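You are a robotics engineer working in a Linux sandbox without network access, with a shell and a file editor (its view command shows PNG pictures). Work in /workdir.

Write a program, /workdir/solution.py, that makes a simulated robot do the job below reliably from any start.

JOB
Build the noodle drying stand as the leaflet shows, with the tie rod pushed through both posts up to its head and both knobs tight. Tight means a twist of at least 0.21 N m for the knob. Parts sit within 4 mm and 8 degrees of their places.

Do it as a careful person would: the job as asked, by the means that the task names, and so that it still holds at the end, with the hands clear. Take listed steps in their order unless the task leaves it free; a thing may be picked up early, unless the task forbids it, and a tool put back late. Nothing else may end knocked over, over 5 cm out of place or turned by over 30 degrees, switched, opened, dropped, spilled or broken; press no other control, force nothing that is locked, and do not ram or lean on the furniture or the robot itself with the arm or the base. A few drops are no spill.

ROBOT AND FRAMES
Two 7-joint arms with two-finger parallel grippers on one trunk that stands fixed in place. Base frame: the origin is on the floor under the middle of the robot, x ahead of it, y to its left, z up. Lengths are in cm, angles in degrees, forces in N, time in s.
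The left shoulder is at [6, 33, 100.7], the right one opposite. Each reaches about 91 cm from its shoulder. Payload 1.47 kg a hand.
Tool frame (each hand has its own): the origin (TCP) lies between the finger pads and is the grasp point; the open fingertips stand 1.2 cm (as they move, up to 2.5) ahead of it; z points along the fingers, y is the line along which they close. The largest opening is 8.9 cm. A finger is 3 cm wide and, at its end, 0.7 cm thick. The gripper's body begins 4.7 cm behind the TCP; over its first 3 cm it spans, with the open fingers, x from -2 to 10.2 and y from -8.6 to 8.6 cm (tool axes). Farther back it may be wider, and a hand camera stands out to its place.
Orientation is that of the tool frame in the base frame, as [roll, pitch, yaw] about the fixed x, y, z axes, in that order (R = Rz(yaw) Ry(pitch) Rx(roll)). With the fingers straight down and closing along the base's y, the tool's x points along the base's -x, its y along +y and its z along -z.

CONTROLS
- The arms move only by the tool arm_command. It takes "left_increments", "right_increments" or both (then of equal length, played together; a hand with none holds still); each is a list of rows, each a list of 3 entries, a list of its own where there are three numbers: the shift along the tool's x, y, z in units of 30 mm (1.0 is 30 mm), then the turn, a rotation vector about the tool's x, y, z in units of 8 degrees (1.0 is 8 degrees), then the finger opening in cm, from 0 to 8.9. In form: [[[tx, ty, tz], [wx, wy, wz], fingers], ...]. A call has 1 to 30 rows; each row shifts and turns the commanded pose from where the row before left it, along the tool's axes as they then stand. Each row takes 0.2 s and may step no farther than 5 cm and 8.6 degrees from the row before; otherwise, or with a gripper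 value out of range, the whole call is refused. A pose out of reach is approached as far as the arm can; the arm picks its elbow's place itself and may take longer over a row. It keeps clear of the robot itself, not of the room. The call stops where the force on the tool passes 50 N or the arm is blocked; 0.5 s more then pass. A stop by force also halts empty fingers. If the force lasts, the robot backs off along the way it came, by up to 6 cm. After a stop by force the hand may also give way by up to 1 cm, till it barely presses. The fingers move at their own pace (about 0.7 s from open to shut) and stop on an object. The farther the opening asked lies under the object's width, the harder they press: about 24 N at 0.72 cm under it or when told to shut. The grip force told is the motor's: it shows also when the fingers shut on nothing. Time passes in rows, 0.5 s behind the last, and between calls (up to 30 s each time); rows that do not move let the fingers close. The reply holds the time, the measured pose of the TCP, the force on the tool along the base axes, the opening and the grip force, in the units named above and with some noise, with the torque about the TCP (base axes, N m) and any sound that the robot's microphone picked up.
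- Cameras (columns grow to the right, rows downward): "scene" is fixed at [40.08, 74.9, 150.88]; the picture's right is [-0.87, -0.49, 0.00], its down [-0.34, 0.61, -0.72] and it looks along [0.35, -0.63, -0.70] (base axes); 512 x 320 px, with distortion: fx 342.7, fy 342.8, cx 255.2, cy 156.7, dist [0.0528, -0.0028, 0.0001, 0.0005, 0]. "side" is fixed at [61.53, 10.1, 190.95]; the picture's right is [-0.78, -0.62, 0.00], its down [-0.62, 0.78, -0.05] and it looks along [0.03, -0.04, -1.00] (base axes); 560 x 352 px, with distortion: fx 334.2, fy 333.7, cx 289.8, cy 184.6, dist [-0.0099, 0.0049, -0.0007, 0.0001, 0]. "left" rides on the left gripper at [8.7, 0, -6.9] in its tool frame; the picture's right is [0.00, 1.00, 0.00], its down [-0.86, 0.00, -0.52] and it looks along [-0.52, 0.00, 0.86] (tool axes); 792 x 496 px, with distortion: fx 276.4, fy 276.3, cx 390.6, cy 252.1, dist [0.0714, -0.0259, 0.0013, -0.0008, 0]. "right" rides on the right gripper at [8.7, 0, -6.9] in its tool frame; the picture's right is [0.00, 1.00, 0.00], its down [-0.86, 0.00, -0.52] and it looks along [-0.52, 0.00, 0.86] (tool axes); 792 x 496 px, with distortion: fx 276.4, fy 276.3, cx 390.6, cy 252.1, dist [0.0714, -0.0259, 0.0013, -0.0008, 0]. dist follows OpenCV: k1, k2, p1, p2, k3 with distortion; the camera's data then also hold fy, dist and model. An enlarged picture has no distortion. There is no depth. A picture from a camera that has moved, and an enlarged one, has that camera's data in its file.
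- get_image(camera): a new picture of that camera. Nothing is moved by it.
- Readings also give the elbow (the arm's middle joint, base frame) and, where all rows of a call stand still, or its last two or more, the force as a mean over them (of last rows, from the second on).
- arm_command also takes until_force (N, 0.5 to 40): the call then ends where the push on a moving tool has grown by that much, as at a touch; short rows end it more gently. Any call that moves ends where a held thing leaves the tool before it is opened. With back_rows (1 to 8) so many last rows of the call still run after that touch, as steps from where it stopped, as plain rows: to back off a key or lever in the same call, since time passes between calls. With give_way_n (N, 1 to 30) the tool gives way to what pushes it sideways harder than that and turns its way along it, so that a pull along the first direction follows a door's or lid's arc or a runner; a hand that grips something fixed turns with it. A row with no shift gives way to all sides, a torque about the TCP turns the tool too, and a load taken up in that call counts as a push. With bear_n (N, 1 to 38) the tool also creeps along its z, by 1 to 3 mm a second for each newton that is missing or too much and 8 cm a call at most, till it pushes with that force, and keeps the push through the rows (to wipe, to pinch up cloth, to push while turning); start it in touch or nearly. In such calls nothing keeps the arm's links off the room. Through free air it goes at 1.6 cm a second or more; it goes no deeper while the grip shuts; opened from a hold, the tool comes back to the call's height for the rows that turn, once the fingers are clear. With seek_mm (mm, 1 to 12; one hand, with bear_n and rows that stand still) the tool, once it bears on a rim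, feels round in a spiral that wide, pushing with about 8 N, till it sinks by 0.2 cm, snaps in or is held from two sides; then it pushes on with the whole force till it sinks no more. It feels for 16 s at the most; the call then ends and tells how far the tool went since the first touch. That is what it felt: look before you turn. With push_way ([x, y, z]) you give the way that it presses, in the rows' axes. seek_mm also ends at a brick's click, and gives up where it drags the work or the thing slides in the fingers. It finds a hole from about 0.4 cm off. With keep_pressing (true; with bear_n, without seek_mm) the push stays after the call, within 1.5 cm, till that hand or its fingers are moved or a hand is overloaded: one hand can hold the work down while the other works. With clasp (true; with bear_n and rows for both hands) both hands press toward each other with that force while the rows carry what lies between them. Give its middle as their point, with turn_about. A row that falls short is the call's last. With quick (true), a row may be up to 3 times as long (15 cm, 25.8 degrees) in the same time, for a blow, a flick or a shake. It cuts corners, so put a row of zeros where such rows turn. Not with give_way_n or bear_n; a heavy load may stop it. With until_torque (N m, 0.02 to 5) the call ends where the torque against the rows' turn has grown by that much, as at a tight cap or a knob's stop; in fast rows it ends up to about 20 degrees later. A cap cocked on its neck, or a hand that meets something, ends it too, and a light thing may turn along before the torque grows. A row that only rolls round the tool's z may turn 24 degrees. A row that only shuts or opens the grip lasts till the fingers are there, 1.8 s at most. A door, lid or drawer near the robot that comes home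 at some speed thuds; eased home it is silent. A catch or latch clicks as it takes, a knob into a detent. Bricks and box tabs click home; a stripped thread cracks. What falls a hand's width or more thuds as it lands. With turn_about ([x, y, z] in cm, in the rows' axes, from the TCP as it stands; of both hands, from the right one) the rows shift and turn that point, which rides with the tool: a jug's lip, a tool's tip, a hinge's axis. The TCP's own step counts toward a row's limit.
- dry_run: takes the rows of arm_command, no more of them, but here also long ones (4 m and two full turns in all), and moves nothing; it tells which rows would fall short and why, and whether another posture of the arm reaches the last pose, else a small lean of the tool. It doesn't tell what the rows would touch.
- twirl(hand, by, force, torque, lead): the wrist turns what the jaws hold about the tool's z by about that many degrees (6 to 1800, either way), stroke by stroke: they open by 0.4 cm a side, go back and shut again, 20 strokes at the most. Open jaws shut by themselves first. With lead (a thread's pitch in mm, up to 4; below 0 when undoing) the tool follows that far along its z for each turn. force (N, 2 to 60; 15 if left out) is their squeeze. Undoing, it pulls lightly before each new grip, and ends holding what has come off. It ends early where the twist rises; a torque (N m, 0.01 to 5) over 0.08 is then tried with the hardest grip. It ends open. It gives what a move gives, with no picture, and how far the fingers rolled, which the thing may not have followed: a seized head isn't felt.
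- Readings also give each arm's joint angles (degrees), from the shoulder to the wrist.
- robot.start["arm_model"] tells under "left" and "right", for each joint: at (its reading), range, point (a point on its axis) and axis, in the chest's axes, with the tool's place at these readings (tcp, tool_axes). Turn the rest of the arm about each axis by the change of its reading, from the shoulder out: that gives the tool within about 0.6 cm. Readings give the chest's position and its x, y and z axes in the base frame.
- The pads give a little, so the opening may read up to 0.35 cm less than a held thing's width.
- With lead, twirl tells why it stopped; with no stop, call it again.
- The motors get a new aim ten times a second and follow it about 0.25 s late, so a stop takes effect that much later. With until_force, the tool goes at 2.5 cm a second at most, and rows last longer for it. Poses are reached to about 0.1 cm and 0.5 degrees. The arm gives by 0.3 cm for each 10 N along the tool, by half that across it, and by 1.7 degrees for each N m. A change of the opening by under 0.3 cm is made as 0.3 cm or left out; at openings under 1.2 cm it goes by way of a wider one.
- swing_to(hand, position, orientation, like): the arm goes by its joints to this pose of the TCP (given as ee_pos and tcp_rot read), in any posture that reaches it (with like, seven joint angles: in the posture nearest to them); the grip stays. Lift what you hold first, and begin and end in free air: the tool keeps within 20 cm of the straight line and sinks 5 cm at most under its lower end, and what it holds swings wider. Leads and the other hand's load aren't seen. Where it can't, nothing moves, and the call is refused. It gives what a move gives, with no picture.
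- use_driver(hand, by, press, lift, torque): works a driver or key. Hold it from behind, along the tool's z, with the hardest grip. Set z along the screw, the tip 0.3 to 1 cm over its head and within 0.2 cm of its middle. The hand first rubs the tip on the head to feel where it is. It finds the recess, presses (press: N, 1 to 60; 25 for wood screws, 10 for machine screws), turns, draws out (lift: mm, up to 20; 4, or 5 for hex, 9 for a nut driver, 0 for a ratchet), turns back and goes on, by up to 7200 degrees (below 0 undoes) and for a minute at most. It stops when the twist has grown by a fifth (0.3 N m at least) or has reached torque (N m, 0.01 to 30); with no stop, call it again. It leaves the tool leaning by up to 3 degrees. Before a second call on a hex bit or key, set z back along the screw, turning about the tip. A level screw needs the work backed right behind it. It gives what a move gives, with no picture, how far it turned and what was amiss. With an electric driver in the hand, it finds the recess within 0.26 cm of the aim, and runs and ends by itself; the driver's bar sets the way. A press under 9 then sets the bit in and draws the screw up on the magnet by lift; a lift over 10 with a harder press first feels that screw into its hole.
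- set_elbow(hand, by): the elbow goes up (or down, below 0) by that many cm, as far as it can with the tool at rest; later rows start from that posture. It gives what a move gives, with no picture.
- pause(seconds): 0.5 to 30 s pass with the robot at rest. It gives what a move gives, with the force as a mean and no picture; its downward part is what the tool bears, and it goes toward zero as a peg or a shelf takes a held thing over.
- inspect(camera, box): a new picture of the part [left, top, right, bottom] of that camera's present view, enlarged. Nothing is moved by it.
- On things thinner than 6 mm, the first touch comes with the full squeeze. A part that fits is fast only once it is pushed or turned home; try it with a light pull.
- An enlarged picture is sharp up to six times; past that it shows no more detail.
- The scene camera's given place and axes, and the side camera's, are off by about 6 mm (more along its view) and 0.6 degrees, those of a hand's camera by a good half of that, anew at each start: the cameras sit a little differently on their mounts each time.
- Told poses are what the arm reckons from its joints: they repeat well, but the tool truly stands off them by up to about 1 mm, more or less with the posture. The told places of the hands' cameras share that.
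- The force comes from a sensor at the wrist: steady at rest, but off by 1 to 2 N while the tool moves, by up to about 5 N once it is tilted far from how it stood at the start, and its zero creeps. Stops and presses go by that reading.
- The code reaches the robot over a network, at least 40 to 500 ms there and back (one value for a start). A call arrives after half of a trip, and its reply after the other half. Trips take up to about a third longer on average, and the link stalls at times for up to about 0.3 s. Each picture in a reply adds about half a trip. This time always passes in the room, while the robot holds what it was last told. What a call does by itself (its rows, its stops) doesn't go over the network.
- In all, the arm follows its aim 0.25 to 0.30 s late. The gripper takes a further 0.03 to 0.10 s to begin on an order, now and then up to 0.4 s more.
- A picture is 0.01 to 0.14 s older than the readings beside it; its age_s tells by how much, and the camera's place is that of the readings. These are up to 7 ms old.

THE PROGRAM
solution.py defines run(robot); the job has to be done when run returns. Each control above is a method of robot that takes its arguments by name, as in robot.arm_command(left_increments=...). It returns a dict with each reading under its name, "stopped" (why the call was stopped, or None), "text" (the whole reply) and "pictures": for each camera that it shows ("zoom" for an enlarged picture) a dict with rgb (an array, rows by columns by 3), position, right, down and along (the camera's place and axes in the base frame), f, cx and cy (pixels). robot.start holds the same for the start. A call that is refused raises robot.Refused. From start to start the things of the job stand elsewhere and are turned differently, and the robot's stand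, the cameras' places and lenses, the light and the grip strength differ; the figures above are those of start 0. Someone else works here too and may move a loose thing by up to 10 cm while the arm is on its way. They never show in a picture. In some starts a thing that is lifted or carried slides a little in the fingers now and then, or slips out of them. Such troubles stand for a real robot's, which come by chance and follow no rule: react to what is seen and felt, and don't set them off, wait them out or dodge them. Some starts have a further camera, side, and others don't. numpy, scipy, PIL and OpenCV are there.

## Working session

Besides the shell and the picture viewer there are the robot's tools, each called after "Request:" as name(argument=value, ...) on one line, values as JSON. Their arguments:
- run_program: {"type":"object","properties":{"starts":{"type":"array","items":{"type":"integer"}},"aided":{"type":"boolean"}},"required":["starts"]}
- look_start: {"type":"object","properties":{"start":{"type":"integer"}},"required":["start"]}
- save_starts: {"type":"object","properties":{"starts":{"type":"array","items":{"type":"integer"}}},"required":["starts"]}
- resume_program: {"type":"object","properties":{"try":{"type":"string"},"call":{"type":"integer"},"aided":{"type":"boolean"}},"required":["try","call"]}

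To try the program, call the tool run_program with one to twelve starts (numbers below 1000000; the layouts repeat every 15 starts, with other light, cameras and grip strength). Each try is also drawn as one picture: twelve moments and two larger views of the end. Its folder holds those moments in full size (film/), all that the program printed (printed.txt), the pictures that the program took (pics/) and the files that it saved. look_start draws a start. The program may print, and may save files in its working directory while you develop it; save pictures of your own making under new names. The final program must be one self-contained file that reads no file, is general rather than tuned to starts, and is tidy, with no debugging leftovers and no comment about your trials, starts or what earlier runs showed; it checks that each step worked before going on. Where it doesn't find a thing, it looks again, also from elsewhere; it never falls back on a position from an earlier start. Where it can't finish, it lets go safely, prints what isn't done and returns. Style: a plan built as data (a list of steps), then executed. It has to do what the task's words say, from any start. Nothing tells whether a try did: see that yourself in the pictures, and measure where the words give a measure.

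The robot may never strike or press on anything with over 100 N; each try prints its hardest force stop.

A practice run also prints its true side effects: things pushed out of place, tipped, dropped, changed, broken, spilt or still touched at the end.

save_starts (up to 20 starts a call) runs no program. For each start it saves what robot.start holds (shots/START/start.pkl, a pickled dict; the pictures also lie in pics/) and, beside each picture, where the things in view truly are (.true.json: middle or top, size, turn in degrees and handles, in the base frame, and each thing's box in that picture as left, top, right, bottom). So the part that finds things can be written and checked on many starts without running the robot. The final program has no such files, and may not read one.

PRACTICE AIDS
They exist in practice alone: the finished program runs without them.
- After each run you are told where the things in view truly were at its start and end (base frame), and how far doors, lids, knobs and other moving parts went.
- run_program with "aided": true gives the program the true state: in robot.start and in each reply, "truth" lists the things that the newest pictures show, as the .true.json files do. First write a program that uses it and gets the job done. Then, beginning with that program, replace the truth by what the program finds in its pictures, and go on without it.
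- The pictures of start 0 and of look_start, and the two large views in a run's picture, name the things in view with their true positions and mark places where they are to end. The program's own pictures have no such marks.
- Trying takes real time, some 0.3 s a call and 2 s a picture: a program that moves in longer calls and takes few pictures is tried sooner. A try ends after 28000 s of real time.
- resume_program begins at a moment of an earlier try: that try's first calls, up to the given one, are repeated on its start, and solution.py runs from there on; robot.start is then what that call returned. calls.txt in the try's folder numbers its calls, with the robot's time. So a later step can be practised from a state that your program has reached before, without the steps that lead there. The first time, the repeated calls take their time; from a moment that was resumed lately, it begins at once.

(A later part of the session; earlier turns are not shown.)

```bash
cd /workdir && cat src/50_job.py
```

```text
# ---------------------------------------------------------------- the workplace

TABLE_GUESS, FREE_AIR = 74.0, 34.0
KIT = {"pan": 1, "knob": 2, "bar": 2, "post": 2, "rod": 6, "tie rod": 1}       # the most distinct first
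ENDS = (1, -1)      # of the board: left and right


def home(hand):
    return pose([42, hand.sign * 38, 110], facing(0, 20))


class Workplace:
    """The robot, and what is known of the board, the parts built onto it and those still loose."""

    def __init__(self, robot):
        self.rig = Rig(robot)
        self.left, self.right = self.rig.hands
        self.table, self.board, self.built, self.loose = TABLE_GUESS, None, {}, []
        self.setbacks = 0

    def other(self, hand):
        return self.left if hand is self.right else self.right

    def hand_at(self, end):
        return self.left if end > 0 else self.right

    def hands_from(self, end):
        return [self.hand_at(end), self.hand_at(-end)]

    @property
    def stand(self):
        return ([self.board] if self.board else []) + list(self.built.values())

    @property
    def scene(self):
        return self.stand + self.loose + [hand.load for hand in self.rig.hands if hand.load]

    def on_board(self, x, y, z):
        return self.board.T @ pose([x, y, z])

    # -- getting about

    def free(self, hand, T, margin, gap=None, ignore=(), floor=None, other_at=None, room=2.5):
        """Whether the hand can stand at the pose with what it holds, keep the margin from the parts,
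        and leave that much room to the other hand."""
        if not hand.arm.reaches(T):
            return False
        movers = [(gripper(round(gap or max(hand.gap, hand.opening), 1)), T), (CAMERA, T)]
        if hand.load and hand.load not in ignore:
            movers.append((hand.load.shape, T @ hand.load.T))
        other = self.other(hand)
        others = [(part.shape, part.T, margin) for part in self.stand + self.loose if part not in ignore]
        for there in other_at or [other.T]:
            others += [(gripper(round(other.gap, 1)), there, room), (CAMERA, there, room)]
        for shape, here in movers:
            P = apply(here, shape.points)
            if P[:, 2].min() < self.table + (margin if floor is None else floor) or P[:, 0].max() > AREA[1, 0]:
                return False
            if any(touch(shape, here, *thing) for thing in others):
                return False
        return True

    def route(self, hand, goal, room):
        """The poses of the shortest clear way to the goal: straight there, or else aside, up, across, down and back.
        What is held stays over the table."""
        ends, outward = (hand.T, goal), hand.sign * Y
        middle = hand.load.T @ KINDS[hand.load.name].spine[:, 3] if hand.load else None
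        edge = hand.load and min(ends[0][0] @ middle, ends[1][0] @ middle, AREA[0, 0] + 6) - 1

        def clear(a, b):
            """The margins shrink toward the way's ends, which may lie in tight places."""
            for T in steps_between(a, b):
                away = min(np.linalg.norm((T - end)[:3, 3]) + apart(T, end) / 5 for end in ends)
                if hand.load and T[0] @ middle < edge or not self.free(
                        hand, T, min(0.2 + away / 6, 0.4 * room), floor=min(0.2 + away / 2, 3), room=room):
                    return False
            return True

        sidesteps = [[0 * X] + [far * way for far in (6, 12) for way in (Y, -Y, X, -X, -T[:3, 2], outward - X / 2)]
                     for T in ends]
        heights = np.arange(min(T[2, 3] for T in ends), self.table + 42, 4.0)

        @functools.cache
        def corner(end, sidestep, level):
            T = shifted(ends[end], sidesteps[end][sidestep])
            return shifted(T, max(heights[level] - T[2, 3], 0) * Z) if level >= 0 else T

        @functools.cache
        def reached(end, sidestep, level):
            return clear(ends[end], corner(end, sidestep, -1)) if level < 0 else reached(end, sidestep, level - 1) \
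                and clear(corner(end, sidestep, level - 1), corner(end, sidestep, level))

        def poses(out, back, level):
            return [corner(0, out, -1), corner(0, out, level), corner(1, back, level), corner(1, back, -1), goal]

        def length(way):
            return np.linalg.norm(np.diff([T[:3, 3] for T in [hand.T] + poses(*way)], axis=0), axis=1).sum()

        if clear(*ends):
            return [goal]
        for out, back, level in sorted(np.ndindex(len(sidesteps[0]), len(sidesteps[1]), len(heights)), key=length):
            if reached(0, out, level) and reached(1, back, level) and clear(*poses(out, back, level)[1:3]):
                return poses(out, back, level)

    def move(self, hand, goal):
        """Goes by a clear way. A wide turn is made by way of the plain pose, lest the wrist be wound up."""
        poses = apart(hand.T, goal) < 130 and self.route(hand, goal, 2.5)
        if not poses and apart(hand.T, goal) > 60:
            plain = pose(hand.T[:3, 3], facing(heading(hand.T[:3, 3] - hand.arm.shoulder), 30))
            hand.go(*self.route(hand, self.overhead(hand, plain), 2.5) or [hand.T])
            poses = self.route(hand, goal, 2.5)
        poses = poses or self.route(hand, goal, 1.0)
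        if not poses:
            raise Trouble(f"the {hand.side} hand has no clear way to {goal[:3, 3].round(1)}")
        hand.go(*np.repeat(poses, 2, axis=0)[:-1])      # with a halt at each corner

    def overhead(self, hand, T):
        """The pose raised into free air, and drawn back as far as the arm's reach asks."""
        T = shifted(T, max(self.table + FREE_AIR - T[2, 3], 0) * Z)
        for _ in range(15):
            if not hand.arm.reaches(T, 3):
                T = shifted(T, 2 * unit((hand.arm.shoulder - T[:3, 3]) * [1, 1, 0]))
        return T

    def travel(self, hand, goal):
        """Takes an empty hand to the pose through the free air, where the arm regains its plain posture."""
        if hand.miss(goal) < 3 and apart(hand.T, goal) < 10:
            return self.move(hand, goal)
        if hand.T[2, 3] < self.table + FREE_AIR - 1 and hand.T[0, 3] > AREA[0, 0] - 4:
            self.move(hand, self.overhead(hand, hand.T))
        hand.swing(self.overhead(hand, goal), goal)
        if hand.miss(goal) > 0.5:
            self.move(hand, goal)

    def withdraw(self, *hands):
        """Takes the hands out of the way, the higher one first."""
        for hand in sorted(hands or self.rig.hands, key=lambda hand: -hand.T[2, 3]):
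            if hand.miss(home(hand)) > 1:
                self.travel(hand, home(hand))

    def back_off(self, hand):
        """Eases an empty hand out of a tight place, by feel and the freest way."""
        if not self.free(hand, hand.T, 0.6):
            ways = [6 * unit(way) for way in (Z - hand.T[:3, 2], -hand.T[:3, 2], Z, -X)]
            way = max(ways, key=lambda way: sum(self.free(hand, shifted(hand.T, share * way), share / 2 - 0.1)
                                                for share in np.linspace(0.1, 1, 8)))
            hand.feel(shifted(hand.T, way), 8, 0.5)

    def watch(self, hand, point, azimuth, elevation, other_at=None, nearest=22):
        """Sets an empty hand where its camera sees the point from about that way."""
        ways = itertools.product((0, 6, 12), (0, 10, 20, 35), hand.sign * np.array([0, 20, -15, 35, -30, 50]))
        for farther, rise, turn in sorted(ways, key=lambda way: np.abs(way).max() > 20):
            R = facing(azimuth + turn + 180, 106 - elevation - rise)
            eye = point + (nearest + farther) * rot(Z, azimuth + turn) @ rot(Y, -elevation - rise) @ X
            T = pose(eye - R @ EYE, R)
            if hand.miss(T) < 2 and apart(hand.T, T) < 5:
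                return
            if self.free(hand, T, 2.0, floor=4, other_at=other_at) and hand.arm.posture(self.overhead(hand, T), T)[1]:
                return self.travel(hand, T)
        raise Trouble(f"there is no room for the {hand.side} hand to watch from")

    # -- looking

    def survey(self):
        """Finds the board, calibrates both hand cameras on it, and finds the loose parts."""
        self.board = None
        self.withdraw()
        wide, close = [], []
        for hand in self.rig.hands:
            wide += self.look_over(hand)
            if self.board is None:
                self.find_board(wide)
            close.append(wide[-1])
            for offset, R in (([-7, hand.sign * 5, 15], facing(-hand.sign * 80)),
                              ([5, hand.sign * 3, 12], facing(0, 44)),
                              ([-4, hand.sign * 13, 13], facing(hand.sign * 85))):
                hand.go(pose(self.board.T[:3, 3] + offset, R))
                close.append(self.rig.look(hand))
            self.withdraw(hand)
        self.calibrate(close)
        self.take_stock(wide)

    def look_over(self, hand):
        """Pictures of that hand's half of the table; later on also a slanting one, from elsewhere at each setback."""
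        lookouts, views = [(63, 33, 28), (63, 8, 28)], []
        if self.setbacks or self.built:
            lookouts.insert(0, (48, (22, 8, 40)[self.setbacks % 3], 55))
        for x, y, lean in lookouts:
            self.travel(hand, pose([x, hand.sign * y, self.table + FREE_AIR], facing(0, lean)))
            views.append(self.rig.look(hand))
        return views

    def find_board(self, views):
        found = find(KINDS["board"], views, self.table, [], 1)
        if not found:
            raise Trouble("the board is not in sight")
        self.board = found[0]
        if self.board.T[0, 0] < 0:
            self.board.T = self.board.T @ pose(R=rot(Z, 180))

    def calibrate(self, views):
        """Finds how the cameras sit, and their colour casts, from four pictures of the bare board by each."""
        unknowns = {self.board: doubt(1, [0, 0, 3]), **{hand.mount: doubt(0.4, 0.4) for hand in self.rig.hands}}
        pairs = [(view, self.board) for view in views]
        fit(pairs, unknowns, [], (12, 8, 6, 4))
        share, _ = fit(pairs, {**unknowns, **{view: doubt(0.03, 0.035) for view in views}}, [], (4, 2.5, 2))
        if share < 0.75:
            for hand in self.rig.hands:
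                hand.mount = Mount()
            raise Trouble("the pictures of the board do not agree")
        self.table = self.board.T[2, 3] - BOARD_THICK
        top = apply(self.board.T, [[x, y, 0] for x in (-4, 0, 4) for y in range(-8, 9, 2)])
        for view in views[2::4]:
            view.mount.cast = np.median(view.sample(view.warmth, view.project(top)[None])) - WOOD_WARMTH
            view.mount.margin = 0.15
        note("cal", share, [(untwist(h.mount.T), h.mount.cast) for h in self.rig.hands], untwist(self.board.T))

    def still_there(self, part, views):
        before = part.T
        share, count = best_fit(part, [before], resting_doubt(part), views, self.scene)
        note("stock", part, share, count, views, self.scene)
        if part.key:
            part.T = before
        return share > 0.65 and count >= 30

    def take_stock(self, views):
        """Checks that the loose parts lie where they were last seen, and searches for all others."""
        for part in list(self.loose):
            if not self.still_there(part, views):
                self.loose.remove(part)
        for name, number in KIT.items():
            missing = number - sum(part.name == name for part in self.scene)
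            if missing > 0:
                self.loose += find(KINDS[name], views, self.table, self.scene, missing)
        note("loose", [(part.name, part.T[:3, 3].round(1).tolist()) for part in self.loose])

    def follow_stand(self, views, reach=2.0):
        """Measures the board anew, as the first view shows it, and moves along what is built on it."""
        before, pairs = self.board.T.copy(), [(view, self.board) for view in views]
        unknowns = {self.board: doubt([0.3, 0.3, 0.05], [0, 0, 0.5])}

        def guesses():
            yield before
            self.set_stand(before)
            motions = nudges(before, (reach, reach, 0), (0, 0, 2 * reach), max(0.4, reach / 14))
            yield from likeliest(self.board, motions, views, self.scene)

        results, others = [], {view: doubt(0.1, 0.12) for view in views[1:]}
        for guess in guesses():
            self.set_stand(guess)
            start = self.board.T
            for view in views:
                view.T = np.eye(4)
            fit(pairs, unknowns, self.scene, (6, 4, 2.5))
            share, count = fit(pairs, {**unknowns, **others}, self.scene, (4, 2.5, 2))
            note("board", share, count, untwist(inv(before) @ self.board.T))
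            results.append((share * (count > 60), self.board.T, [view.T for view in views]))
            self.board.T = start
            if results[-1][0] > 0.8:
                break
        share, found, corrections = max(results, key=lambda result: result[0])
        self.set_stand(found if share > 0.62 else before)
        if share <= 0.62:
            raise Trouble("the board is no longer where it was")
        for view, correction in zip(views, corrections):
            view.T = correction

    def set_stand(self, T):
        motion = T @ inv(self.board.T)
        for part in self.stand:
            part.T = motion @ part.T

    def measure(self, part, views, doubt_at, motions=None, good=0.85, least=0.55):
        """Fits a part to the views; unless that is good, also from where the likeliest of the motions take it."""
        before = part.T
        share, count = best_fit(part, [before], doubt_at, views, self.scene)
        if share < good and motions:
            first, part.T = part.T, before
            guesses = [first] + likeliest(part, motions, views, self.scene)
            share, count = best_fit(part, guesses, doubt_at, views, self.scene)
        note("measure", part, share, count, views, self.scene, untwist(inv(before) @ part.T))
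        if share < least or count < 30:
            part.T = before
            raise Trouble(f"the {part.name} is not seen where it should be")
```

```bash
cd /workdir && cat src/55_handling.py
```

```text
# ---------------------------------------------------------------- handling parts

# How far a part that was just let go may be from its seat, along the board's axes.
SLACK = {"pan": (0.35, 0.35, 0.3), "post": (0.3, 0.3, 0.4), "bar": (1.4, 1.4, 0.3), "rod": (0.7, 0.33, 0.6)}


def pinch(point, yaw, lean, gap, floor):
    """The tool's pose with the lowest corner of its fingertips over the point, at the height floor."""
    R = facing(yaw, lean)
    corner = R @ [-np.clip(lean / 10, -1.5, 1.5), 0, fingertip(gap)]
    drop = fingertip(gap) * np.cos(np.radians(lean)) + 1.5 * abs(np.sin(np.radians(lean)))
    return pose([point[0] - corner[0], point[1] - corner[1], floor + drop], R)


def astride(part, stations, leans, rolls=(0,), depths=(0.72, 0.4)):
    """Grasps of a long part from above, as tool poses with the part's width between the fingers.

    stations are distances from the part's middle. The fingers lean along the part, roll about a round one,
    and reach that deep past its axis.
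    """
    kind = KINDS[part.name]
    spine = part.T @ kind.spine
    if part.shape.rod:
        spine = spine @ pose(R=rot(X, heading([spine[2, 2], -spine[2, 1]])))
    else:
        upward = {roll: (spine[:3, :3] @ rot(X, roll))[2, 2] for roll in range(0, 360, 90)}
        rolls = [roll for roll in upward if upward[roll] > max(upward.values()) - 0.4]
    for station, roll, lean, way, depth in itertools.product(stations, rolls, leans, (0, 180), depths):
        width = kind.breadth(roll)
        yield spine @ pose(station * X, rot(X, roll)) @ pinch([0, 0], way, lean, width, -depth), width


def way_out(T):
    """The direction nearest to straight up in which open fingers can leave a part."""
    return unit(Z - T[2, 1] * T[:3, 1] - 0.01 * T[:3, 2])


def turns(axis, step):
    return [pose(R=rot(axis, angle)) for angle in range(0, 360, step)]


class Transfer:
    """How a part is to be handled: by which hand, with the tool at which pose in the part's frame,
    and to which pose on the board."""

    def __init__(self, hand, part, grasp, seat, width, play):
        self.hand, self.part, self.grasp, self.seat = hand, part, grasp, seat
        self.width, self.opening = width, width + 2 * play


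class Job(Workplace):
    """Picks parts up, brings them to their places, lets them go and checks them."""

    def __init__(self, robot):
        super().__init__(robot)
        self.done, self.failed_grasps = set(), []

    # -- taking

    def transfers(self, hands, parts, grasps, seats, prefer, play):
        """The ways of handling one of the parts that are clear both where it lies and at one of the seats.

        grasps(part) gives tool poses and widths; seats are poses on the board that are all alike; prefer(hand) is
        the tool's best orientation there. The fingers open by play on each side, or by less where room is scarce.
        """
        for play, part, hand in itertools.product((play, 0.2), parts, hands):
            for T, width in grasps(part):
                if any(np.linalg.norm((T - F)[:3, 3]) < 2 and abs(T[:3, 1] @ F[:3, 1]) > 0.97
                       for F in self.failed_grasps):
                    continue
                alone = dict(gap=width + 2 * play, ignore=[part], other_at=[home(self.other(hand))])
                hover = shifted(T, 4 * way_out(T))
                if not (all(self.free(hand, step, 0.1, **alone) for step in steps_between(hover, T))
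                        and self.free(hand, hover, 0.6, **alone)):
                    continue
                grasp = inv(part.T) @ T
                for seat in sorted(seats, key=lambda seat: apart(self.board.T @ seat @ grasp, prefer(hand)))[:6]:
                    there = self.board.T @ seat @ grasp
                    if hand.arm.reaches(shifted(there, 4 * Z)) and self.free(hand, there, 0.1, **alone):
                        yield Transfer(hand, part, grasp, seat, width, play)

    def plan(self, name, hands, side, grasps, seats, *wishes):
        """The best transfer of a loose part of that name. If there is none, a part is first laid out better."""
        def rank(part):
            """First those that may lie on others or in the way, then the one farthest to that side."""
            distance = np.linalg.norm((self.board.T @ seats[0] - part.T)[:3, 3])
            return (0, distance) if part.askew else (1, -side * part.T[1, 3])

        for attempt in range(2):
            parts = sorted((part for part in self.loose if part.name == name), key=rank)
            if not parts:
                raise Trouble(f"no loose {name} is in sight")
            hands = sorted(hands, key=lambda hand: -hand.sign * parts[0].T[1, 3])
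            for transfer in self.transfers(hands, parts, grasps, seats, *wishes):
                return transfer
            if not attempt:
                self.lay_out(name, hands, grasps, seats, *wishes)
        raise Trouble(f"no grasp of the {name} is clear")

    def lay_out(self, name, hands, grasps, *wishes):
        """Moves a part to a bare place on the table from which the wishes can be met; a bar may be stood on end."""
        kind, views = KINDS[name], self.take_another_look()
        room = CELL * distance_transform_edt(np.pad(colour_map(views, "bare", self.table, 0, [])[0] > 0.5, 1))
        rests = kind.rests(0)[:4] + [pose(BAR_LONG / 2 * Z, rot(Y, way)) for way in (90, -90) if name == "bar"]
        spins = turns(Z, 10 if name in ("knob", "rod", "tie rod") else 360)
        stations = sorted(np.linspace(2.5 - kind.length / 2, kind.length / 2 - 2.5, 11), key=abs)
        spots = sorted(itertools.product((58, 66, 74), range(-56, 57, 4)),
                       key=lambda spot: np.hypot(2 * (spot[0] - 65), spot[1] - 40 * hands[0].sign))

        def seats(part, spot):
            lying, found = part.T, []
            for turn, rest in itertools.product(turns(Z, 90), rests):
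                part.T = pose([*spot, self.table]) @ turn @ rest
                cells = ((apply(part.T, part.shape.points)[:, :2] - AREA[0]) / CELL + 1).astype(int)
                bare = room[tuple(cells.clip(0, np.subtract(room.shape, 1)).T)].min() > 2
                if bare and any(self.transfers(hands, [part], grasps, *wishes)):
                    found += [inv(self.board.T) @ shifted(part.T, 0.2 * Z) @ spin for spin in spins]
            part.T = lying
            return found

        def any_grasps(part):
            if name in ("pan", "knob"):
                return grasps(part)
            return astride(part, stations, (45, 20, 0, 60), (0, 30, -30))

        for part in [part for part in self.loose if part.name == name]:
            for places in itertools.islice(filter(None, (seats(part, spot) for spot in spots)), 20):
                for transfer in self.transfers(self.hands_from(part.T[1, 3]), [part], any_grasps, places,
                                               lambda hand: facing(0, 45), 0.5):
                    return self.set_down(transfer)

    def set_down(self, transfer):
        hand, part, place = transfer.hand, transfer.part, self.board.T @ transfer.seat
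        self.pick(transfer)
        self.move(hand, shifted(place, 3 * Z) @ inv(part.T))
        hand.feel(shifted(place, -0.8 * Z) @ inv(part.T), 2)
        self.let_go(transfer, None)
        self.withdraw(hand)

    def post_watcher(self, transfer, point, azimuth, elevation, nearest=22):
        """Sets the free hand where it sees that point on the board and is not in the other's way."""
        there = self.board.T @ transfer.seat @ transfer.grasp
        busy = [transfer.part.T @ transfer.grasp, there, shifted(there, 7 * Z)]
        self.watch(self.other(transfer.hand), apply(self.board.T, point), azimuth, elevation, busy, nearest)

    def pick(self, transfer):
        """Takes up a loose part, which is measured on the way in: from beside it and from above."""
        hand, part = transfer.hand, transfer.part
        hand.opening = transfer.opening
        goal = part.T @ transfer.grasp
        outward, out = hand.sign * goal[:3, 1] * np.sign(goal[1, 1]), way_out(goal)
        lookouts = [shifted(goal, up * Z - back * X + aside * outward)
                    for up in (8, 5) for back in (0, 3, 6, 9) for aside in (8, -8)]
        self.travel(hand, next((T for T in lookouts if self.free(hand, T, 1.0)), shifted(goal, 4 * out)))
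        views = [self.rig.look(hand)]
        self.measure(part, views, resting_doubt(part), slides(part, 6), good=0.93)
        self.move(hand, shifted(part.T @ transfer.grasp, 4 * out))
        views.append(self.rig.look(hand))
        self.measure(part, views, resting_doubt(part))
        if spots_seen(part, views, self.scene) < -0.3:
            best_fit(part, KINDS[part.name].twins(part.T), resting_doubt(part), views, self.scene)
            raise Trouble(f"the {part.name} lies another way round than it seemed")
        self.close_on(transfer, out)
        hand.go(shifted(hand.T, 4 * Z), step=2)

    def close_on(self, transfer, out):
        """Brings the open fingers round the part, against that direction, and shuts them."""
        hand, part, goal = transfer.hand, transfer.part, transfer.part.T @ transfer.grasp
        hand.go(shifted(goal, 2.5 * out))
        self.failed_grasps.append(goal)
        if hand.feel(goal, 5, 0.5) and (hand.T - goal)[:3, 3] @ out > 0.25:
            raise Trouble(f"the fingers met something on their way to the {part.name}")
        hand.grip(0)
        if abs(hand.gap - transfer.width) > 0.4 or hand.gap < 0.1:
            raise Trouble(f"the fingers did not close on the {part.name}")
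        self.failed_grasps.pop()
        self.forget(part)
        missed = untwist(inv(hand.T) @ goal) * [1, 0, 1, 0, 1, 0]       # the pads centre the part and align it
        part.T, part.hand, part.gap = twist(missed) @ inv(transfer.grasp), hand, hand.gap
        hand.load, hand.trail = part, [hand.command]

    def forget(self, part):
        self.loose = [other for other in self.loose if other is not part]
        self.built = {key: other for key, other in self.built.items() if other is not part}

    # -- measuring

    def look(self, hand, ends=()):
        """Pictures from the working hand and the other; the board and its posts at these ends are measured."""
        views = [self.rig.look(h) for h in (hand, self.other(hand))]
        self.follow_stand(views)
        for end in ends:
            (self.measure_bar if ("bar", end) in self.built else self.measure_post)(end, views)
        return views

    def measure_post(self, end, views):
        """Measures how a post leans in its socket."""
        post = self.built["post", end]
        post.T = self.on_board(0, end * SOCKET_Y, -SOCKET_DEPTH)
        self.measure(post, views, lambda T: doubt([0.04, 0.04, 0.03], [1.5, 1.5, 0.5]),
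                     nudges(post.T, turns=(3, 3, 0), step=0.3), 0.7)
        note("post on board", untwist(inv(self.board.T) @ post.T))

    def measure_bar(self, end, views):
        """Measures a bar on its post, and with it the post's lean and the knob's place."""
        bar, upright = self.built["bar", end], self.on_board(0, end * SOCKET_Y, -SOCKET_DEPTH)
        before, foot = bar.T, upright[:3, 3]
        self.measure(bar, views, lambda T: doubt(0.3, [1, 1, 3]), nudges(upright, turns=(4, 4, 4), step=0.3),
                     good=0.73, least=0.48)
        self.built["post", end].T = about(foot, turn_onto(Z, bar.T[:3, 3] - foot)) @ upright
        if ("knob", end) in self.built:
            self.built["knob", end].T = shifted(self.built["knob", end].T, (bar.T - before)[:3, 3])
        note("bar on board", untwist(inv(self.board.T) @ bar.T))

    def measure_load(self, hand, views, droop=0.7):
        """Measures how the held part sits in the fingers; it may have slid or turned between the pads."""
        pads = pose(1.5 * Z)
        self.measure(hand.load, views, lambda T: doubt([0.5, 0.1, 0.5], [droop, 3, droop], inv(T) @ pads),
                     nudges(pads, (1.2, 0, 1.2), (0, 21, 0)))

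    # -- placing

    def aim(self, hand, target, ends=(), **options):
        """Brings the held part to the pose target(), by what the cameras show of it and of the stand."""
        for _ in range(3):
            hand.go(target() @ inv(hand.load.T))
            self.measure_load(hand, self.look(hand, ends), **options)
            goal = target() @ inv(hand.load.T)
            note("aim error", untwist(inv(target()) @ hand.T @ hand.load.T))
            if hand.miss(goal) < 0.4 and apart(hand.T, goal) < 2:
                break
        hand.go(goal)

    def lower(self, hand, above, hover, force, ends=(), prepare=lambda: None, within=0.3, **options):
        """Feels the held part down into its place; if it lands on a rim, it is lifted and aimed anew.

        above(height) is the part's pose that far over its place. prepare() is called before each try.
        """
        for nudge in 0.12 * np.array([0 * X, 0 * X, X, -X, Y, -Y]):
            prepare()
            self.aim(hand, lambda: shifted(above(hover), nudge), ends, **options)
            hand.feel(shifted(above(-0.5), nudge) @ inv(hand.load.T), force)
            height = (hand.T @ hand.load.T - above(0))[2, 3]
            note("lowered to", height, untwist(inv(above(0)) @ hand.T @ hand.load.T))
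            if height < within:
                return
            hand.go(shifted(hand.T, max(hover + 0.3 - height, 0.3) * Z))
        raise Trouble(f"the {hand.load.name} does not go into its place")

    def unload(self, hand):
        """From now on the held part counts as built, if it has a place in the stand, or else as loose."""
        part = hand.load
        part.T, part.hand, part.askew, hand.load = hand.T @ part.T, None, True, None
        if part.key:
            self.built[part.key] = part
        else:
            self.loose.append(part)

    def let_go(self, transfer, key, away=None):
        """Opens the fingers and draws them off the part: by that shift, or else upward."""
        hand, part = transfer.hand, transfer.part
        part.key, part.seat = key, transfer.seat
        self.unload(hand)
        hand.grip(transfer.opening)
        hand.go(shifted(hand.T, 4 * way_out(hand.T) if away is None else away), step=2)

    def confirm(self, part, views, slack=None):
        """Checks that a part that was let go sits in its place; returns its offset along the board's axes."""
        self.measure(part, views, lambda T: doubt(0.3, 2), slides(part, 1.6), good=0.73)
        found, slack = inv(self.board.T) @ part.T, slack or SLACK[part.name]
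        offset = (found - part.seat)[:3, 3]
        if part.name == "rod" and (np.abs(offset) < slack)[::2].all():
            part.T = self.board.T @ shifted(part.seat, offset[1] * Y)      # its notches give its line best
            shift = end_shift(part, views, self.scene, 1.0)
            part.T, offset[1] = part.T @ pose(shift * Z), offset[1] + shift * part.seat[1, 2]
        note(part.name, "lies", offset, apart(found, part.seat))
        if (np.abs(offset) > slack).any() or apart(found, part.seat) > 6:
            raise Trouble(f"the {part.name} is off its place by {offset.round(2)} cm")
        return offset

    # -- when something goes wrong

    def put_back(self, hand):
        """Takes a held part back along the way it came, to where it was taken."""
        taken = hand.trail[0]
        hand.go(hand.command, *[T for T in hand.trail[::-1] if np.linalg.norm(T[:3, 3] - taken[:3, 3]) > 2.5])
        hand.feel(taken, 5)

    def clear_away(self):
        """Sets down what is held, opens the fingers and takes the hands home; one that steadies the work last."""
        for hand in sorted((self.right, self.left), key=lambda hand: 1 if hand.load else 0 if hand.opening else 2):
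            if hand.load and hand.trail and not hand.load.key:
                with contextlib.suppress(Trouble):
                    self.put_back(hand)
            if hand.load:
                self.unload(hand)
            if hand.opening < hand.gap - 0.05:
                hand.grip(hand.gap + 0.8)
            with contextlib.suppress(Trouble):
                self.back_off(hand)
                self.withdraw(hand)
        self.withdraw()

    def take_another_look(self):
        """Measures the stand and the loose parts anew, and checks the rods and any part that was just let go."""
        views = []
        self.withdraw()
        for hand in self.rig.hands:
            views += self.look_over(hand)
            self.withdraw(hand)
        self.follow_stand([views[len(views) // 2 - 1], views[-1]], 10)
        for key, part in list(self.built.items()):
            if part.name == "rod" or key not in self.done and part.name in SLACK:
                try:
                    self.confirm(part, views)
                    self.done.add(key)
                except Trouble:
                    self.unbuild(part)
                    self.loose.append(part)
        note("views", self.board, views, self.scene)
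        self.take_stock(views)
        for part in list(self.built.values())[-1:]:
            if part.name not in SLACK and not self.still_there(part, views):
                for fallen in find(KINDS[part.name], views, self.table, self.scene, 1):
                    self.unbuild(part)
                    self.loose.append(fallen)
        return views

    def unbuild(self, part):
        self.forget(part)
        self.done.discard(part.key)
        part.key = None


def note(*things):
    pass
```

```bash
cd /workdir && cat src/60_steps.py
```

```text
# ---------------------------------------------------------------- pan, posts and bars

def wall_grasps(pan):
    """Grasps of the pan by an end wall, the outer one first."""
    grasps = [pan.T @ turn @ pinch([-1.5, end * (PAN_Y - PAN_WALL)], 0, lean, 0.2, 0.6)
              for lean in (40, 45, 50, 30) for turn in turns(Z, 180) for end in ENDS]
    return [(T, 0.25) for T in sorted(grasps, key=lambda T: (T[1, 3] - pan.T[1, 3]) * pan.T[1, 3] < 0)]


def set_pan(job):
    """The pan is taken by one end wall and set between the cleats."""
    transfer = job.plan("pan", job.rig.hands, 1, wall_grasps, turns(Z, 180), lambda hand: facing(0, 40), 0.6)
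    hand, pan = transfer.hand, transfer.part
    job.post_watcher(transfer, [0, -hand.sign * 8, 2], -hand.sign * 150, 70)
    job.pick(transfer)

    def above(height):
        return job.board.T @ transfer.seat @ pose(height * Z)

    job.move(hand, above(3) @ inv(pan.T))
    job.lower(hand, above, 1.4, 4, droop=2)
    job.let_go(transfer, "pan")
    job.confirm(pan, job.look(hand))
    job.withdraw()


def stand_post(job, end):
    """A post is taken near its middle, turned upright and put into its socket."""
    seats = [pose([0, end * SOCKET_Y, -SOCKET_DEPTH]) @ turn for turn in turns(Z, 180)]
    transfer = job.plan("post", job.rig.hands, 1, lambda post: astride(post, (2.7, 5.2, 0.2, 7), (0, 10, -15, 20)),
                        seats, lambda hand: facing(0, 90), 0.55)
    hand, post = transfer.hand, transfer.part
    job.post_watcher(transfer, [0, end * SOCKET_Y, 3], -hand.sign * (100 if end != hand.sign else 130), 35)
    job.pick(transfer)

    def above(height):
        return job.board.T @ transfer.seat @ pose(height * Z)

    job.move(hand, above(SOCKET_DEPTH + 3) @ inv(post.T))
    job.lower(hand, above, SOCKET_DEPTH + 0.8, 8)
    job.let_go(transfer, ("post", end), -6 * hand.T[:3, 2])
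    job.confirm(post, job.look(hand))
    job.withdraw()


def fit_bar(job, end):
    """A notched bar is taken at its middle, lowered over the post's stud, and draws the post upright."""
    def grasps(bar):
        """From its notched side."""
        return [(T, width) for T, width in astride(bar, (0, -2.5, 2.5), (45, 50, 35, 20))
                if T[:3, 2] @ bar.T[:3, 2] < -0.5]

    seats = [pose([0, end * SOCKET_Y, SHOULDER_Z - SOCKET_DEPTH]) @ turn for turn in turns(Z, 180)]
    transfer = job.plan("bar", job.rig.hands, 1, grasps, seats, lambda hand: facing(0, 45), 0.55)
    hand, bar, post = transfer.hand, transfer.part, job.built["post", end]
    job.post_watcher(transfer, transfer.seat[:3, 3], -hand.sign * 135, 0)
    job.pick(transfer)

    def above(height):
        return pose(apply(post.T, (SHOULDER_Z + height) * Z), (job.board.T @ transfer.seat)[:3, :3])

    def sight_post():
        """From beside it, since the bar hides the post's top."""
        job.move(hand, shifted(above(5), 6 * hand.sign * Y - 4 * X) @ inv(bar.T))
        job.measure_load(hand, job.look(hand, [end]))
        hand.go(above(5) @ inv(bar.T))

    job.lower(hand, above, 3.8, 5, prepare=sight_post)
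    hand.go(shifted(hand.T, (job.board.T @ transfer.seat - hand.T @ bar.T)[:3, 3] * [1, 1, 0]))
    job.let_go(transfer, ("bar", end))
    job.confirm(bar, job.look(hand, [end]))
    job.withdraw()


# ---------------------------------------------------------------- the tie rod

HOLE_HEIGHT = HOLE_Z - SOCKET_DEPTH
FAR_CORNER, NEAR_CORNER = (4.8, 13.5, -75, 50), (-5.8, -11.5, -25, 68)     # x and y on the board, yaw and lean


def hole_in(post, face):
    """The middle of the cross hole on the post's left (1) or right (-1) face."""
    return apply(post.T, [0, face * np.sign(post.T[1, 1]) * POST_HALF, HOLE_Z])


def tie_rod_at(job, like, depth, dip=0.0, slew=0.0):
    """The tie rod's pose, rolled like the given one, with its tip that deep behind the right post's outer face;
    it dips and slews by these angles."""
    start = hole_in(job.built["post", -1], -1)
    way = unit(hole_in(job.built["post", 1], -1) - start)
    level = pose(start + (depth - TIE_LONG) * way, turn_onto(like[:3, 2], way) @ like[:3, :3])
    return about(start + POST_HALF * way, rot(Z, slew) @ rot(np.cross(Z, way), dip)) @ level


def depth_of(job, T):
    return (inv(tie_rod_at(job, T, 0)) @ T)[2, 3]


def hold_board(job, x, y, yaw, lean):
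    """The left hand's fingertips press the board down at that spot, so that it cannot slide."""
    hand, spot = job.left, apply(job.board.T, [x, y, 0])
    T = pinch(spot, yaw, lean, 0, spot[2])
    hand.grip(0)
    job.travel(hand, shifted(T, 1.2 * Z))
    if not hand.feel(shifted(T, -0.5 * Z), 3):
        raise Trouble("the fingers missed the board")
    hand.play(hand.still(3), bear_n=20, keep_pressing=True, push_way=(-hand.T[2, :3]).tolist())


def push_tie_rod(job, depth, dip):
    """Slides the held tie rod in. The posts lean with the drag and may bind, which drawing back undoes;
    if it stops twice at one depth, its tip is tried round about."""
    hand, aim, farthest = job.right, (dip, 0), -np.inf
    aims = ((dip + down, aside) for size in (0.5, 1) for down, aside in size * np.array([-X, X, Y, -Y])[:, :2])
    like, tool = hand.T @ hand.load.T, inv(hand.load.T)
    for force in (9, 9, 11, 11, 11, 11, 12, 12, 12, 15):
        if not hand.feel(tie_rod_at(job, like, depth, *aim) @ tool, force, 0.3):
            return
        reached = depth_of(job, hand.T @ hand.load.T)
        note("bound at", reached, aim)
        back = tie_rod_at(job, like, reached - 1.2, *aim) @ tool
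        aim, farthest = next(aims, aim) if reached < farthest + 0.2 else aim, max(farthest, reached)
        hand.go(back, tie_rod_at(job, like, reached - 1.2, *aim) @ tool, step=0.5)
        if reached < 1.5:
            break
    raise Trouble("the tie rod does not slide in")


def enter_tie_rod(job):
    """The tie rod is pushed half way through the right post, which then holds it."""
    def grasps(tie):
        """Near its point of balance, the fingers leaning toward the tip, and not so deep as to catch its holder."""
        return [(T, width) for T, width in astride(tie, [10.5 - TIE_LONG / 2], (50, 45, 35), (0, 20, -20), (0.85, 0.45))
                if T[:3, 2] @ tie.T[:3, 2] > 0]

    seats = [pose([0, -SOCKET_Y - POST_HALF - 20, HOLE_HEIGHT], rot(X, -90)) @ turn for turn in turns(Z, 10)]
    transfer = job.plan("tie rod", [job.right], 1, grasps, seats, lambda hand: rot(Y, -15) @ facing(90, 50), 0.6)
    hand, tie = transfer.hand, transfer.part
    job.post_watcher(transfer, [0, -SOCKET_Y - 3, HOLE_HEIGHT], 170, 20)
    job.pick(transfer)

    def entered(depth):
        return tie_rod_at(job, job.board.T @ transfer.seat, depth)

    job.move(hand, entered(-3) @ inv(tie.T))
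    job.aim(hand, lambda: entered(-0.8), [-1])
    hold_board(job, *FAR_CORNER)
    for depth, dip in ((1.5, 0), (4, 1.5), (13, 1.5), (15.7, 0.5)):
        push_tie_rod(job, depth, dip)
    hand.go(entered(15.3) @ inv(tie.T), within=0.15)
    job.let_go(transfer, "tie rod", 4 * Z - 2 * Y)


def is_threaded(job):
    """Measures how the tie rod hangs in the right post, and tells whether it passes through the left one too."""
    tie, pivot = job.built["tie rod"], job.on_board(0, -SOCKET_Y, HOLE_HEIGHT)[:3, 3]
    job.measure(tie, job.look(job.right), lambda T: doubt([0.1, 0.1, 0.2], 3, pose(apply(inv(T), pivot))),
                nudges(pose(pivot), turns=(9, 0, 10), step=0.25), good=0.7, least=0.45)
    hole = apply(inv(tie.T), hole_in(job.built["post", 1], -1))
    note("tie", untwist(inv(tie_rod_at(job, tie.T, 0)) @ tie.T), "hole", hole)
    return np.hypot(*hole[:2]) < 0.8 and hole[2] < TIE_LONG - 0.5


def thread_tie_rod(job):
    """The tie rod is taken anew between the posts and led through the left post."""
    hand, tie, span = job.right, job.built["tie rod"], 2 * SOCKET_Y
    if job.left.miss(home(job.left)) < 1:
        hold_board(job, *FAR_CORNER)
    way, point = tie.T[:3, 2], apply(tie.T, (TIE_LONG - max(7.8, depth_of(job, tie.T) - 18)) * Z)
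    T = about(point, rot(way, -58)) @ pinch(point, heading(way), 12, 1.2, point[2] - 1.2)
    transfer = Transfer(hand, tie, inv(tie.T) @ T, None, 2 * TIE_RADIUS, 0.8)
    hand.opening = transfer.opening
    back = unit(-T[:3, 2] + way * (way @ T[:3, 2]))
    job.travel(hand, shifted(T, 6 * back))
    if not is_threaded(job):
        job.close_on(transfer, back)
        like, depth = hand.T @ tie.T, depth_of(job, hand.T @ tie.T)

        def entered(depth, dip=0):
            return tie_rod_at(job, like, depth, dip)

        hand.go(like @ pose(min(span - 1.5 - depth, 0) * Z) @ inv(tie.T), step=0.5)
        hand.go(entered(min(depth, span - 1.5), 1) @ inv(tie.T), step=0.5, turn=2)
        push_tie_rod(job, span - 1.5, 1)
        job.aim(hand, lambda: entered(span - 0.9))
        push_tie_rod(job, TIE_LONG - 0.7, 0)
        hand.go(shifted(hand.command, -0.3 * entered(0)[:3, 2]), within=0.15)
        job.let_go(transfer, "tie rod", 6 * back)
        if not is_threaded(job):
            raise Trouble("the tie rod has missed the left post")
    job.left.go(shifted(job.left.T, 3 * Z))


def head_gap(job, views):
    """Measures how far the tie rod's head stands off the right post."""
    job.measure_post(-1, views)
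    tie = job.built["tie rod"]
    tie.T, tie.shape = tie_rod_at(job, tie.T, TIE_LONG), HEAD
    try:
        outward = [pose(-gap * tie.T[:3, 2]) for gap in np.arange(0, 4, 0.3)]
        job.measure(tie, views, lambda T: doubt([0.1, 0.1, 0.5], 0.5), outward, good=0.7)
    finally:
        tie.T, tie.shape = tie_rod_at(job, tie.T, depth_of(job, tie.T)), TIE
    note("head gap", TIE_LONG - depth_of(job, tie.T))
    return TIE_LONG - depth_of(job, tie.T)


def seat_tie_rod(job):
    """If the tie rod's head stands off its post, the right hand presses it home while the left one holds the board."""
    left, right = job.left, job.right

    def pressing(gap):
        """The upper edge of the shut fingertips on the head, when that stands off the upright post by the gap."""
        middle = job.on_board(0, -SOCKET_Y - POST_HALF - HEAD_LONG - gap, HOLE_HEIGHT + 0.2)
        return middle @ pose(R=facing(90, 65)) @ pose([-1.5, 0, -fingertip(0)])

    def measured_gap():
        job.watch(left, job.on_board(0, -SOCKET_Y - POST_HALF, HOLE_HEIGHT)[:3, 3], 180, 25, nearest=18)
        return head_gap(job, job.look(left))

    right.opening, forces = 0.0, [12, 16, 22]
    job.travel(right, pressing(6))
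    while (gap := measured_gap()) > 0.22:
        if not forces:
            raise Trouble("the tie rod is not in up to its head")
        job.done.discard("upright")
        hold_board(job, *NEAR_CORNER)
        right.go(pressing(gap + 1.3))
        right.feel(pressing(-3), forces.pop(0), 0.15)
        right.go(pressing(6), step=1)
        left.go(shifted(left.T, 1.5 * Z))
    job.withdraw()
```

```bash
cd /workdir && cat src/65_knobs.py src/90_plan.py
```

```text
# ---------------------------------------------------------------- the knobs

STROKE, PITCH, THREAD_LONG, KNOB_OPENING, TIGHT = 110, 0.1, 0.6, 4.1, 0.21


def knob_grasp(T, yaw, lean=20):
    """The tool's pose round a knob at T. It leans, since upright it would be out of the arm's reach."""
    corner = T[:3, 3] - np.interp(lean, [20, 35, 50, 60], [1.4, 0.5, 0, 0.25]) * rot(Z, yaw) @ X
    return pinch(corner, yaw, lean, 2 * KNOB_RADIUS, T[2, 3] + 0.4)


def stroke_yaw(job, end):
    """The tool's yaw at the beginning of a stroke."""
    return heading(job.on_board(0, end * SOCKET_Y, 0)[:3, 3] - job.hand_at(end).arm.shoulder) + STROKE / 2


def arc(T, axis, degrees, step=8.0):
    """Poses from T on round the vertical line through the point axis."""
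    return [about(axis, rot(Z, turn)) @ T for turn in np.linspace(0, degrees, int(abs(degrees) / step) + 2)[1:]]


def watch_knob(job, end):
    hand, top = job.hand_at(end), job.built["bar", end].T @ pose(BAR_HIGH * Z)
    busy = [hand.T, *arc(hand.T, top[:3, 3], -STROKE / 2, 30),
            *arc(knob_grasp(top, stroke_yaw(job, end)), top[:3, 3], -STROKE, 30)]
    job.watch(job.other(hand), top[:3, 3], -end * 120, 20, busy, 28)


def knob_height(job, end, views):
    """Measures how far the knob stands over its bar."""
    knob, top = job.built["knob", end], job.built["bar", end].T @ pose(BAR_HIGH * Z)
    knob.T = shifted(top, 0.3 * Z)
    job.measure(knob, views, lambda T: doubt([0.06, 0.06, 0.4], 0.1), [pose(rise * Z) for rise in (-0.3, 0.3, 1.0)])
    note("knob on bar", untwist(inv(top) @ knob.T))
    return (knob.T - top)[2, 3]


def grip_knob(hand):
    hand.grip(0)
    if abs(hand.gap - 2 * KNOB_RADIUS) > 0.4:
        raise Trouble("the fingers did not close on the knob")


def draw_upright(job, end, turn=0.0):
    """The hand that grips a knob draws its post upright and turns it by that angle."""
    hand, knob = job.hand_at(end), job.built["knob", end]
    lean = (job.on_board(0, end * SOCKET_Y, 0) - knob.T)[:3, 3] * [1, 1, 0]
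    knob.T = shifted(knob.T, lean)
    hand.go(about(knob.T[:3, 3], rot(Z, turn)) @ shifted(hand.command, lean), step=0.3, turn=1, within=0.12)


def stroke(job, end, turn=STROKE, **options):
    """The fingers shut on the knob, turn it clockwise, open and come back; tells whether it resisted."""
    hand, knob = job.hand_at(end), job.built["knob", end]
    start, axis, lowest = hand.command, knob.T[:3, 3], apply(job.built["bar", end].T, BAR_HIGH * Z)[2]
    grip_knob(hand)
    stopped = hand.play(hand.rows(arc(start, axis, -turn), 1, 8.5), until_torque=0.2, **options)
    knob.T = pose([axis[0], axis[1], max(axis[2] - PITCH * turn / 360, lowest)])
    hand.opening = KNOB_OPENING
    back = arc(hand.command, axis, apart(start, hand.command))[:-1] + [knob_grasp(knob.T, stroke_yaw(job, end))]
    if hand.play(hand.still() + hand.rows(back, 1, 8.5)):
        raise Trouble("the open fingers met something beside the knob")
    return bool(stopped)


def wring(job, end):
    """Turns the knob on in small steps, until it is well tight; returns the greatest twist that it bore."""
    hand, twists = job.hand_at(end), []
    idle = hand.torque[2]
    grip_knob(hand)
    for goal in arc(hand.command, job.built["knob", end].T[:3, 3], -60, 2.5):
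        hand.go(goal, turn=1.3)
        twists.append(hand.torque[2])
        if twists[-1] - idle > 1.7 * TIGHT:
            break
    hand.grip(KNOB_OPENING)
    note("twists", np.array(twists) - idle, hand.torque[2] - idle)
    return max(twists) - max(idle, hand.torque[2])


def start_knob(job, end):
    """A knob is set on the post's stud and given its first turn under a light press."""
    hand, bar = job.hand_at(end), job.built["bar", end]

    def grasps(knob):
        """The plainest first; those from the underside only serve to turn a knob over."""
        ways = sorted(itertools.product((20, 35, 50, 60), range(-180, 180, 20)), key=lambda w: w[0] + abs(w[1]) / 2)
        ahead = knob.T[:3, 3] - hand.arm.shoulder if abs(knob.T[2, 2]) > 0.7 else -Z
        return [(T @ knob_grasp(np.eye(4), heading(ahead @ T[:3, :3]) - end * turn, lean), 2 * KNOB_RADIUS)
                for T in KINDS["knob"].twins(knob.T)[:2] for lean, turn in ways]

    seats = [pose([0, end * SOCKET_Y, SHOULDER_Z + BAR_HIGH - SOCKET_DEPTH]) @ turn for turn in turns(Z, 5)]
    transfer = job.plan("knob", [hand], end, grasps, seats, lambda hand: facing(stroke_yaw(job, end), 20), 0.55)
    knob = transfer.part
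    job.pick(transfer)

    def above(height):
        return pose(apply(bar.T, (BAR_HIGH + THREAD_LONG + height) * Z), (job.board.T @ transfer.seat)[:3, :3])

    job.move(hand, above(3.5) @ inv(knob.T))
    watch_knob(job, end)
    job.look(hand, [end])
    job.lower(hand, above, 1.6, 3, [end])
    knob.key = "knob", end
    job.unload(hand)
    for turn in (STROKE / 2, STROKE, STROKE):
        stroke(job, end, turn, bear_n=3, push_way=(-hand.T[2, :3]).tolist())
    hand.go(shifted(hand.T, 3.5 * Z), step=2)


def tighten_knob(job, end):
    """With its post drawn upright, the knob is run down in quick strokes and tightened in a slow one."""
    hand, knob = job.hand_at(end), job.built["knob", end]
    hand.opening = KNOB_OPENING
    job.travel(hand, shifted(knob_grasp(knob.T, stroke_yaw(job, end)), 3.5 * Z))
    watch_knob(job, end)
    knob_height(job, end, job.look(hand, [end]))
    hand.go(knob_grasp(knob.T, stroke_yaw(job, end)), step=1)
    grip_knob(hand)
    draw_upright(job, end)
    if not any(stroke(job, end) for _ in range(24)):
        raise Trouble("the knob turns without getting tight")
    if wring(job, end) < 1.2 * TIGHT:
        raise Trouble("the knob cannot be made tight")
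    hand.go(shifted(hand.T, 3.5 * Z), step=2)
    if knob_height(job, end, job.look(hand, [end])) > 0.25:
        raise Trouble("the knob is stuck above its bar")
    job.withdraw()


def bar_error(job, end):
    return untwist(inv(job.on_board(0, end * SOCKET_Y, 0)) @ job.built["bar", end].T)


def true_up(job):
    """The tie rod's friction can hold the posts leaning; both hands set them upright and the bars square."""
    def grasp(end):
        return knob_grasp(job.built["knob", end].T, stroke_yaw(job, end) - STROKE / 2)

    for end in ENDS:
        job.hand_at(end).opening = KNOB_OPENING
        job.travel(job.hand_at(end), shifted(grasp(end), 3.5 * Z))
    for tolerance in (0.1, 0.15, 0.2, 0.3):
        job.look(job.left, ENDS)
        errors = [bar_error(job, end) for end in ENDS]
        if all(np.hypot(*error[:2]) < tolerance and abs(error[5]) < 10 * tolerance for error in errors):
            return job.withdraw()
        for end in ENDS:
            job.hand_at(end).go(grasp(end), step=1)
            grip_knob(job.hand_at(end))
        for end, error in zip(ENDS, errors):
            draw_upright(job, end, np.clip(-error[5], -3, 3))
        for hand in job.rig.hands:
            hand.grip(KNOB_OPENING)
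        for hand in job.rig.hands:
            hand.go(shifted(hand.T, 3.5 * Z), step=2)
    raise Trouble("the posts do not stay upright")


# ---------------------------------------------------------------- the drying rods

def lay_rod(job, notch):
    """A drying rod is laid into the notches that far ahead of the posts, and slid along till it is centred."""
    height = SHOULDER_Z - SOCKET_DEPTH + NOTCH_FLOOR + ROD_RADIUS
    seats = [pose([notch, 0, height], rot(X, way)) @ turn for way in (90, -90) for turn in turns(Z, 5)]
    transfer = job.plan("rod", job.rig.hands, -1,
                        lambda rod: astride(rod, (0, -2, 2), (50, 45, 35, 20), (0, 20, -20)), seats,
                        lambda hand: rot(Y, -np.clip(8 + 2.5 * notch, 0, 30)) @ facing(-90 * hand.sign, 50), 0.35)
    hand, rod = transfer.hand, transfer.part
    job.post_watcher(transfer, [0, -hand.sign * 9, height], 180, 52, 28)
    job.pick(transfer)

    def above(lift):
        """The rod's pose over the notches as they truly stand, in the middle of the board."""
        seat, bars = job.board.T @ transfer.seat, [job.built["bar", end].T for end in ENDS]
        a, b = (apply(T, [notch * np.sign(T[0, 0]), 0, NOTCH_FLOOR + ROD_RADIUS + lift]) for T in bars)
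        way = unit(b - a) * np.sign((b - a) @ seat[:3, 2])
        return pose(a + way * (way @ (seat[:3, 3] - a)), turn_onto(seat[:3, 2], way) @ seat[:3, :3])

    job.look(job.other(hand), ENDS)
    job.move(hand, above(4) @ inv(rod.T))
    job.lower(hand, above, 1.8, 2, [-hand.sign], within=0.6)
    out = -unit(hand.T[:3, 2] * [1, 0, 1])
    for _ in range(4):
        tool = hand.T
        job.let_go(transfer, ("rod", notch), 5 * out)
        offset = job.confirm(rod, job.look(hand), (0.7, 1.5, 0.6))[1]
        if abs(offset) < 0.15:
            return
        transfer.grasp = inv(rod.T) @ tool
        job.close_on(transfer, out)
        hand.go(shifted(hand.T, -offset * job.board.T[:3, 1]), within=0.1)
    raise Trouble("the rod does not stay in the middle")


def inspect_stand(job):
    """A last look from above: every rod has to lie in its notches, and both posts have to stand upright."""
    steps, views = set(job.done), job.take_another_look()
    for end in ENDS:
        job.measure_bar(end, views)
        if np.hypot(*bar_error(job, end)[:2]) > 0.35:
            job.done.discard("upright")
    if steps - job.done:
        raise Trouble("something has moved since it was placed")


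# ---------------------------------------------------------------- the plan

ATTEMPTS = 6

# Each step: what it is for, the key under which it counts as done, and the function with its arguments.
PLAN = [("look over the table", "survey", Job.survey),
        ("flour pan", "pan", set_pan),
        ("left post", ("post", 1), stand_post, 1),
        ("right post", ("post", -1), stand_post, -1),
        ("tie rod through the right post", "tie rod", enter_tie_rod),
        ("tie rod through the left post", "threaded", thread_tie_rod),
        ("tie rod up to its head", "tied", seat_tie_rod),
        ("left bar", ("bar", 1), fit_bar, 1),
        ("right bar", ("bar", -1), fit_bar, -1),
        ("left knob on its stud", ("knob", 1), start_knob, 1),
        ("left knob tight", ("tight", 1), tighten_knob, 1),
        ("right knob on its stud", ("knob", -1), start_knob, -1),
        ("right knob tight", ("tight", -1), tighten_knob, -1),
        ("posts upright", "upright", true_up),
        ("tie rod still up to its head", "still tied", seat_tie_rod),
        # In this order the rods keep the stand in balance, and the fingers have room beside each.
        *[(f"drying rod at {notch:+} cm", ("rod", notch), lay_rod, notch)
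          for notch in (-3.6, 9.6, -6.6, 6.6, -9.6, 3.6)],
        ("last look, hands clear", "clear", inspect_stand)]


def run(robot):
    carry_out(Job(robot))


def carry_out(job):
    failures, troubled = collections.Counter(), False
    while pending := [step for step in PLAN if step[1] not in job.done]:
        name, key, action, *arguments = pending[0]
        try:
            if troubled:
                job.clear_away()
                if "survey" in job.done:
                    job.take_another_look()
                troubled = False
                continue
            note("step", job, name)
            action(job, *arguments)
            job.done.add(key)
        except Trouble as trouble:
            print(f"{name}: {trouble}")
            note("trouble", trouble)
            failures[key] += 1
            job.setbacks += 1
            troubled = True
            if failures[key] == ATTEMPTS:
                with contextlib.suppress(Trouble):
                    job.clear_away()
                print("Not done:", ", ".join(step[0] for step in pending))
                return
    print("The stand is built.")
```

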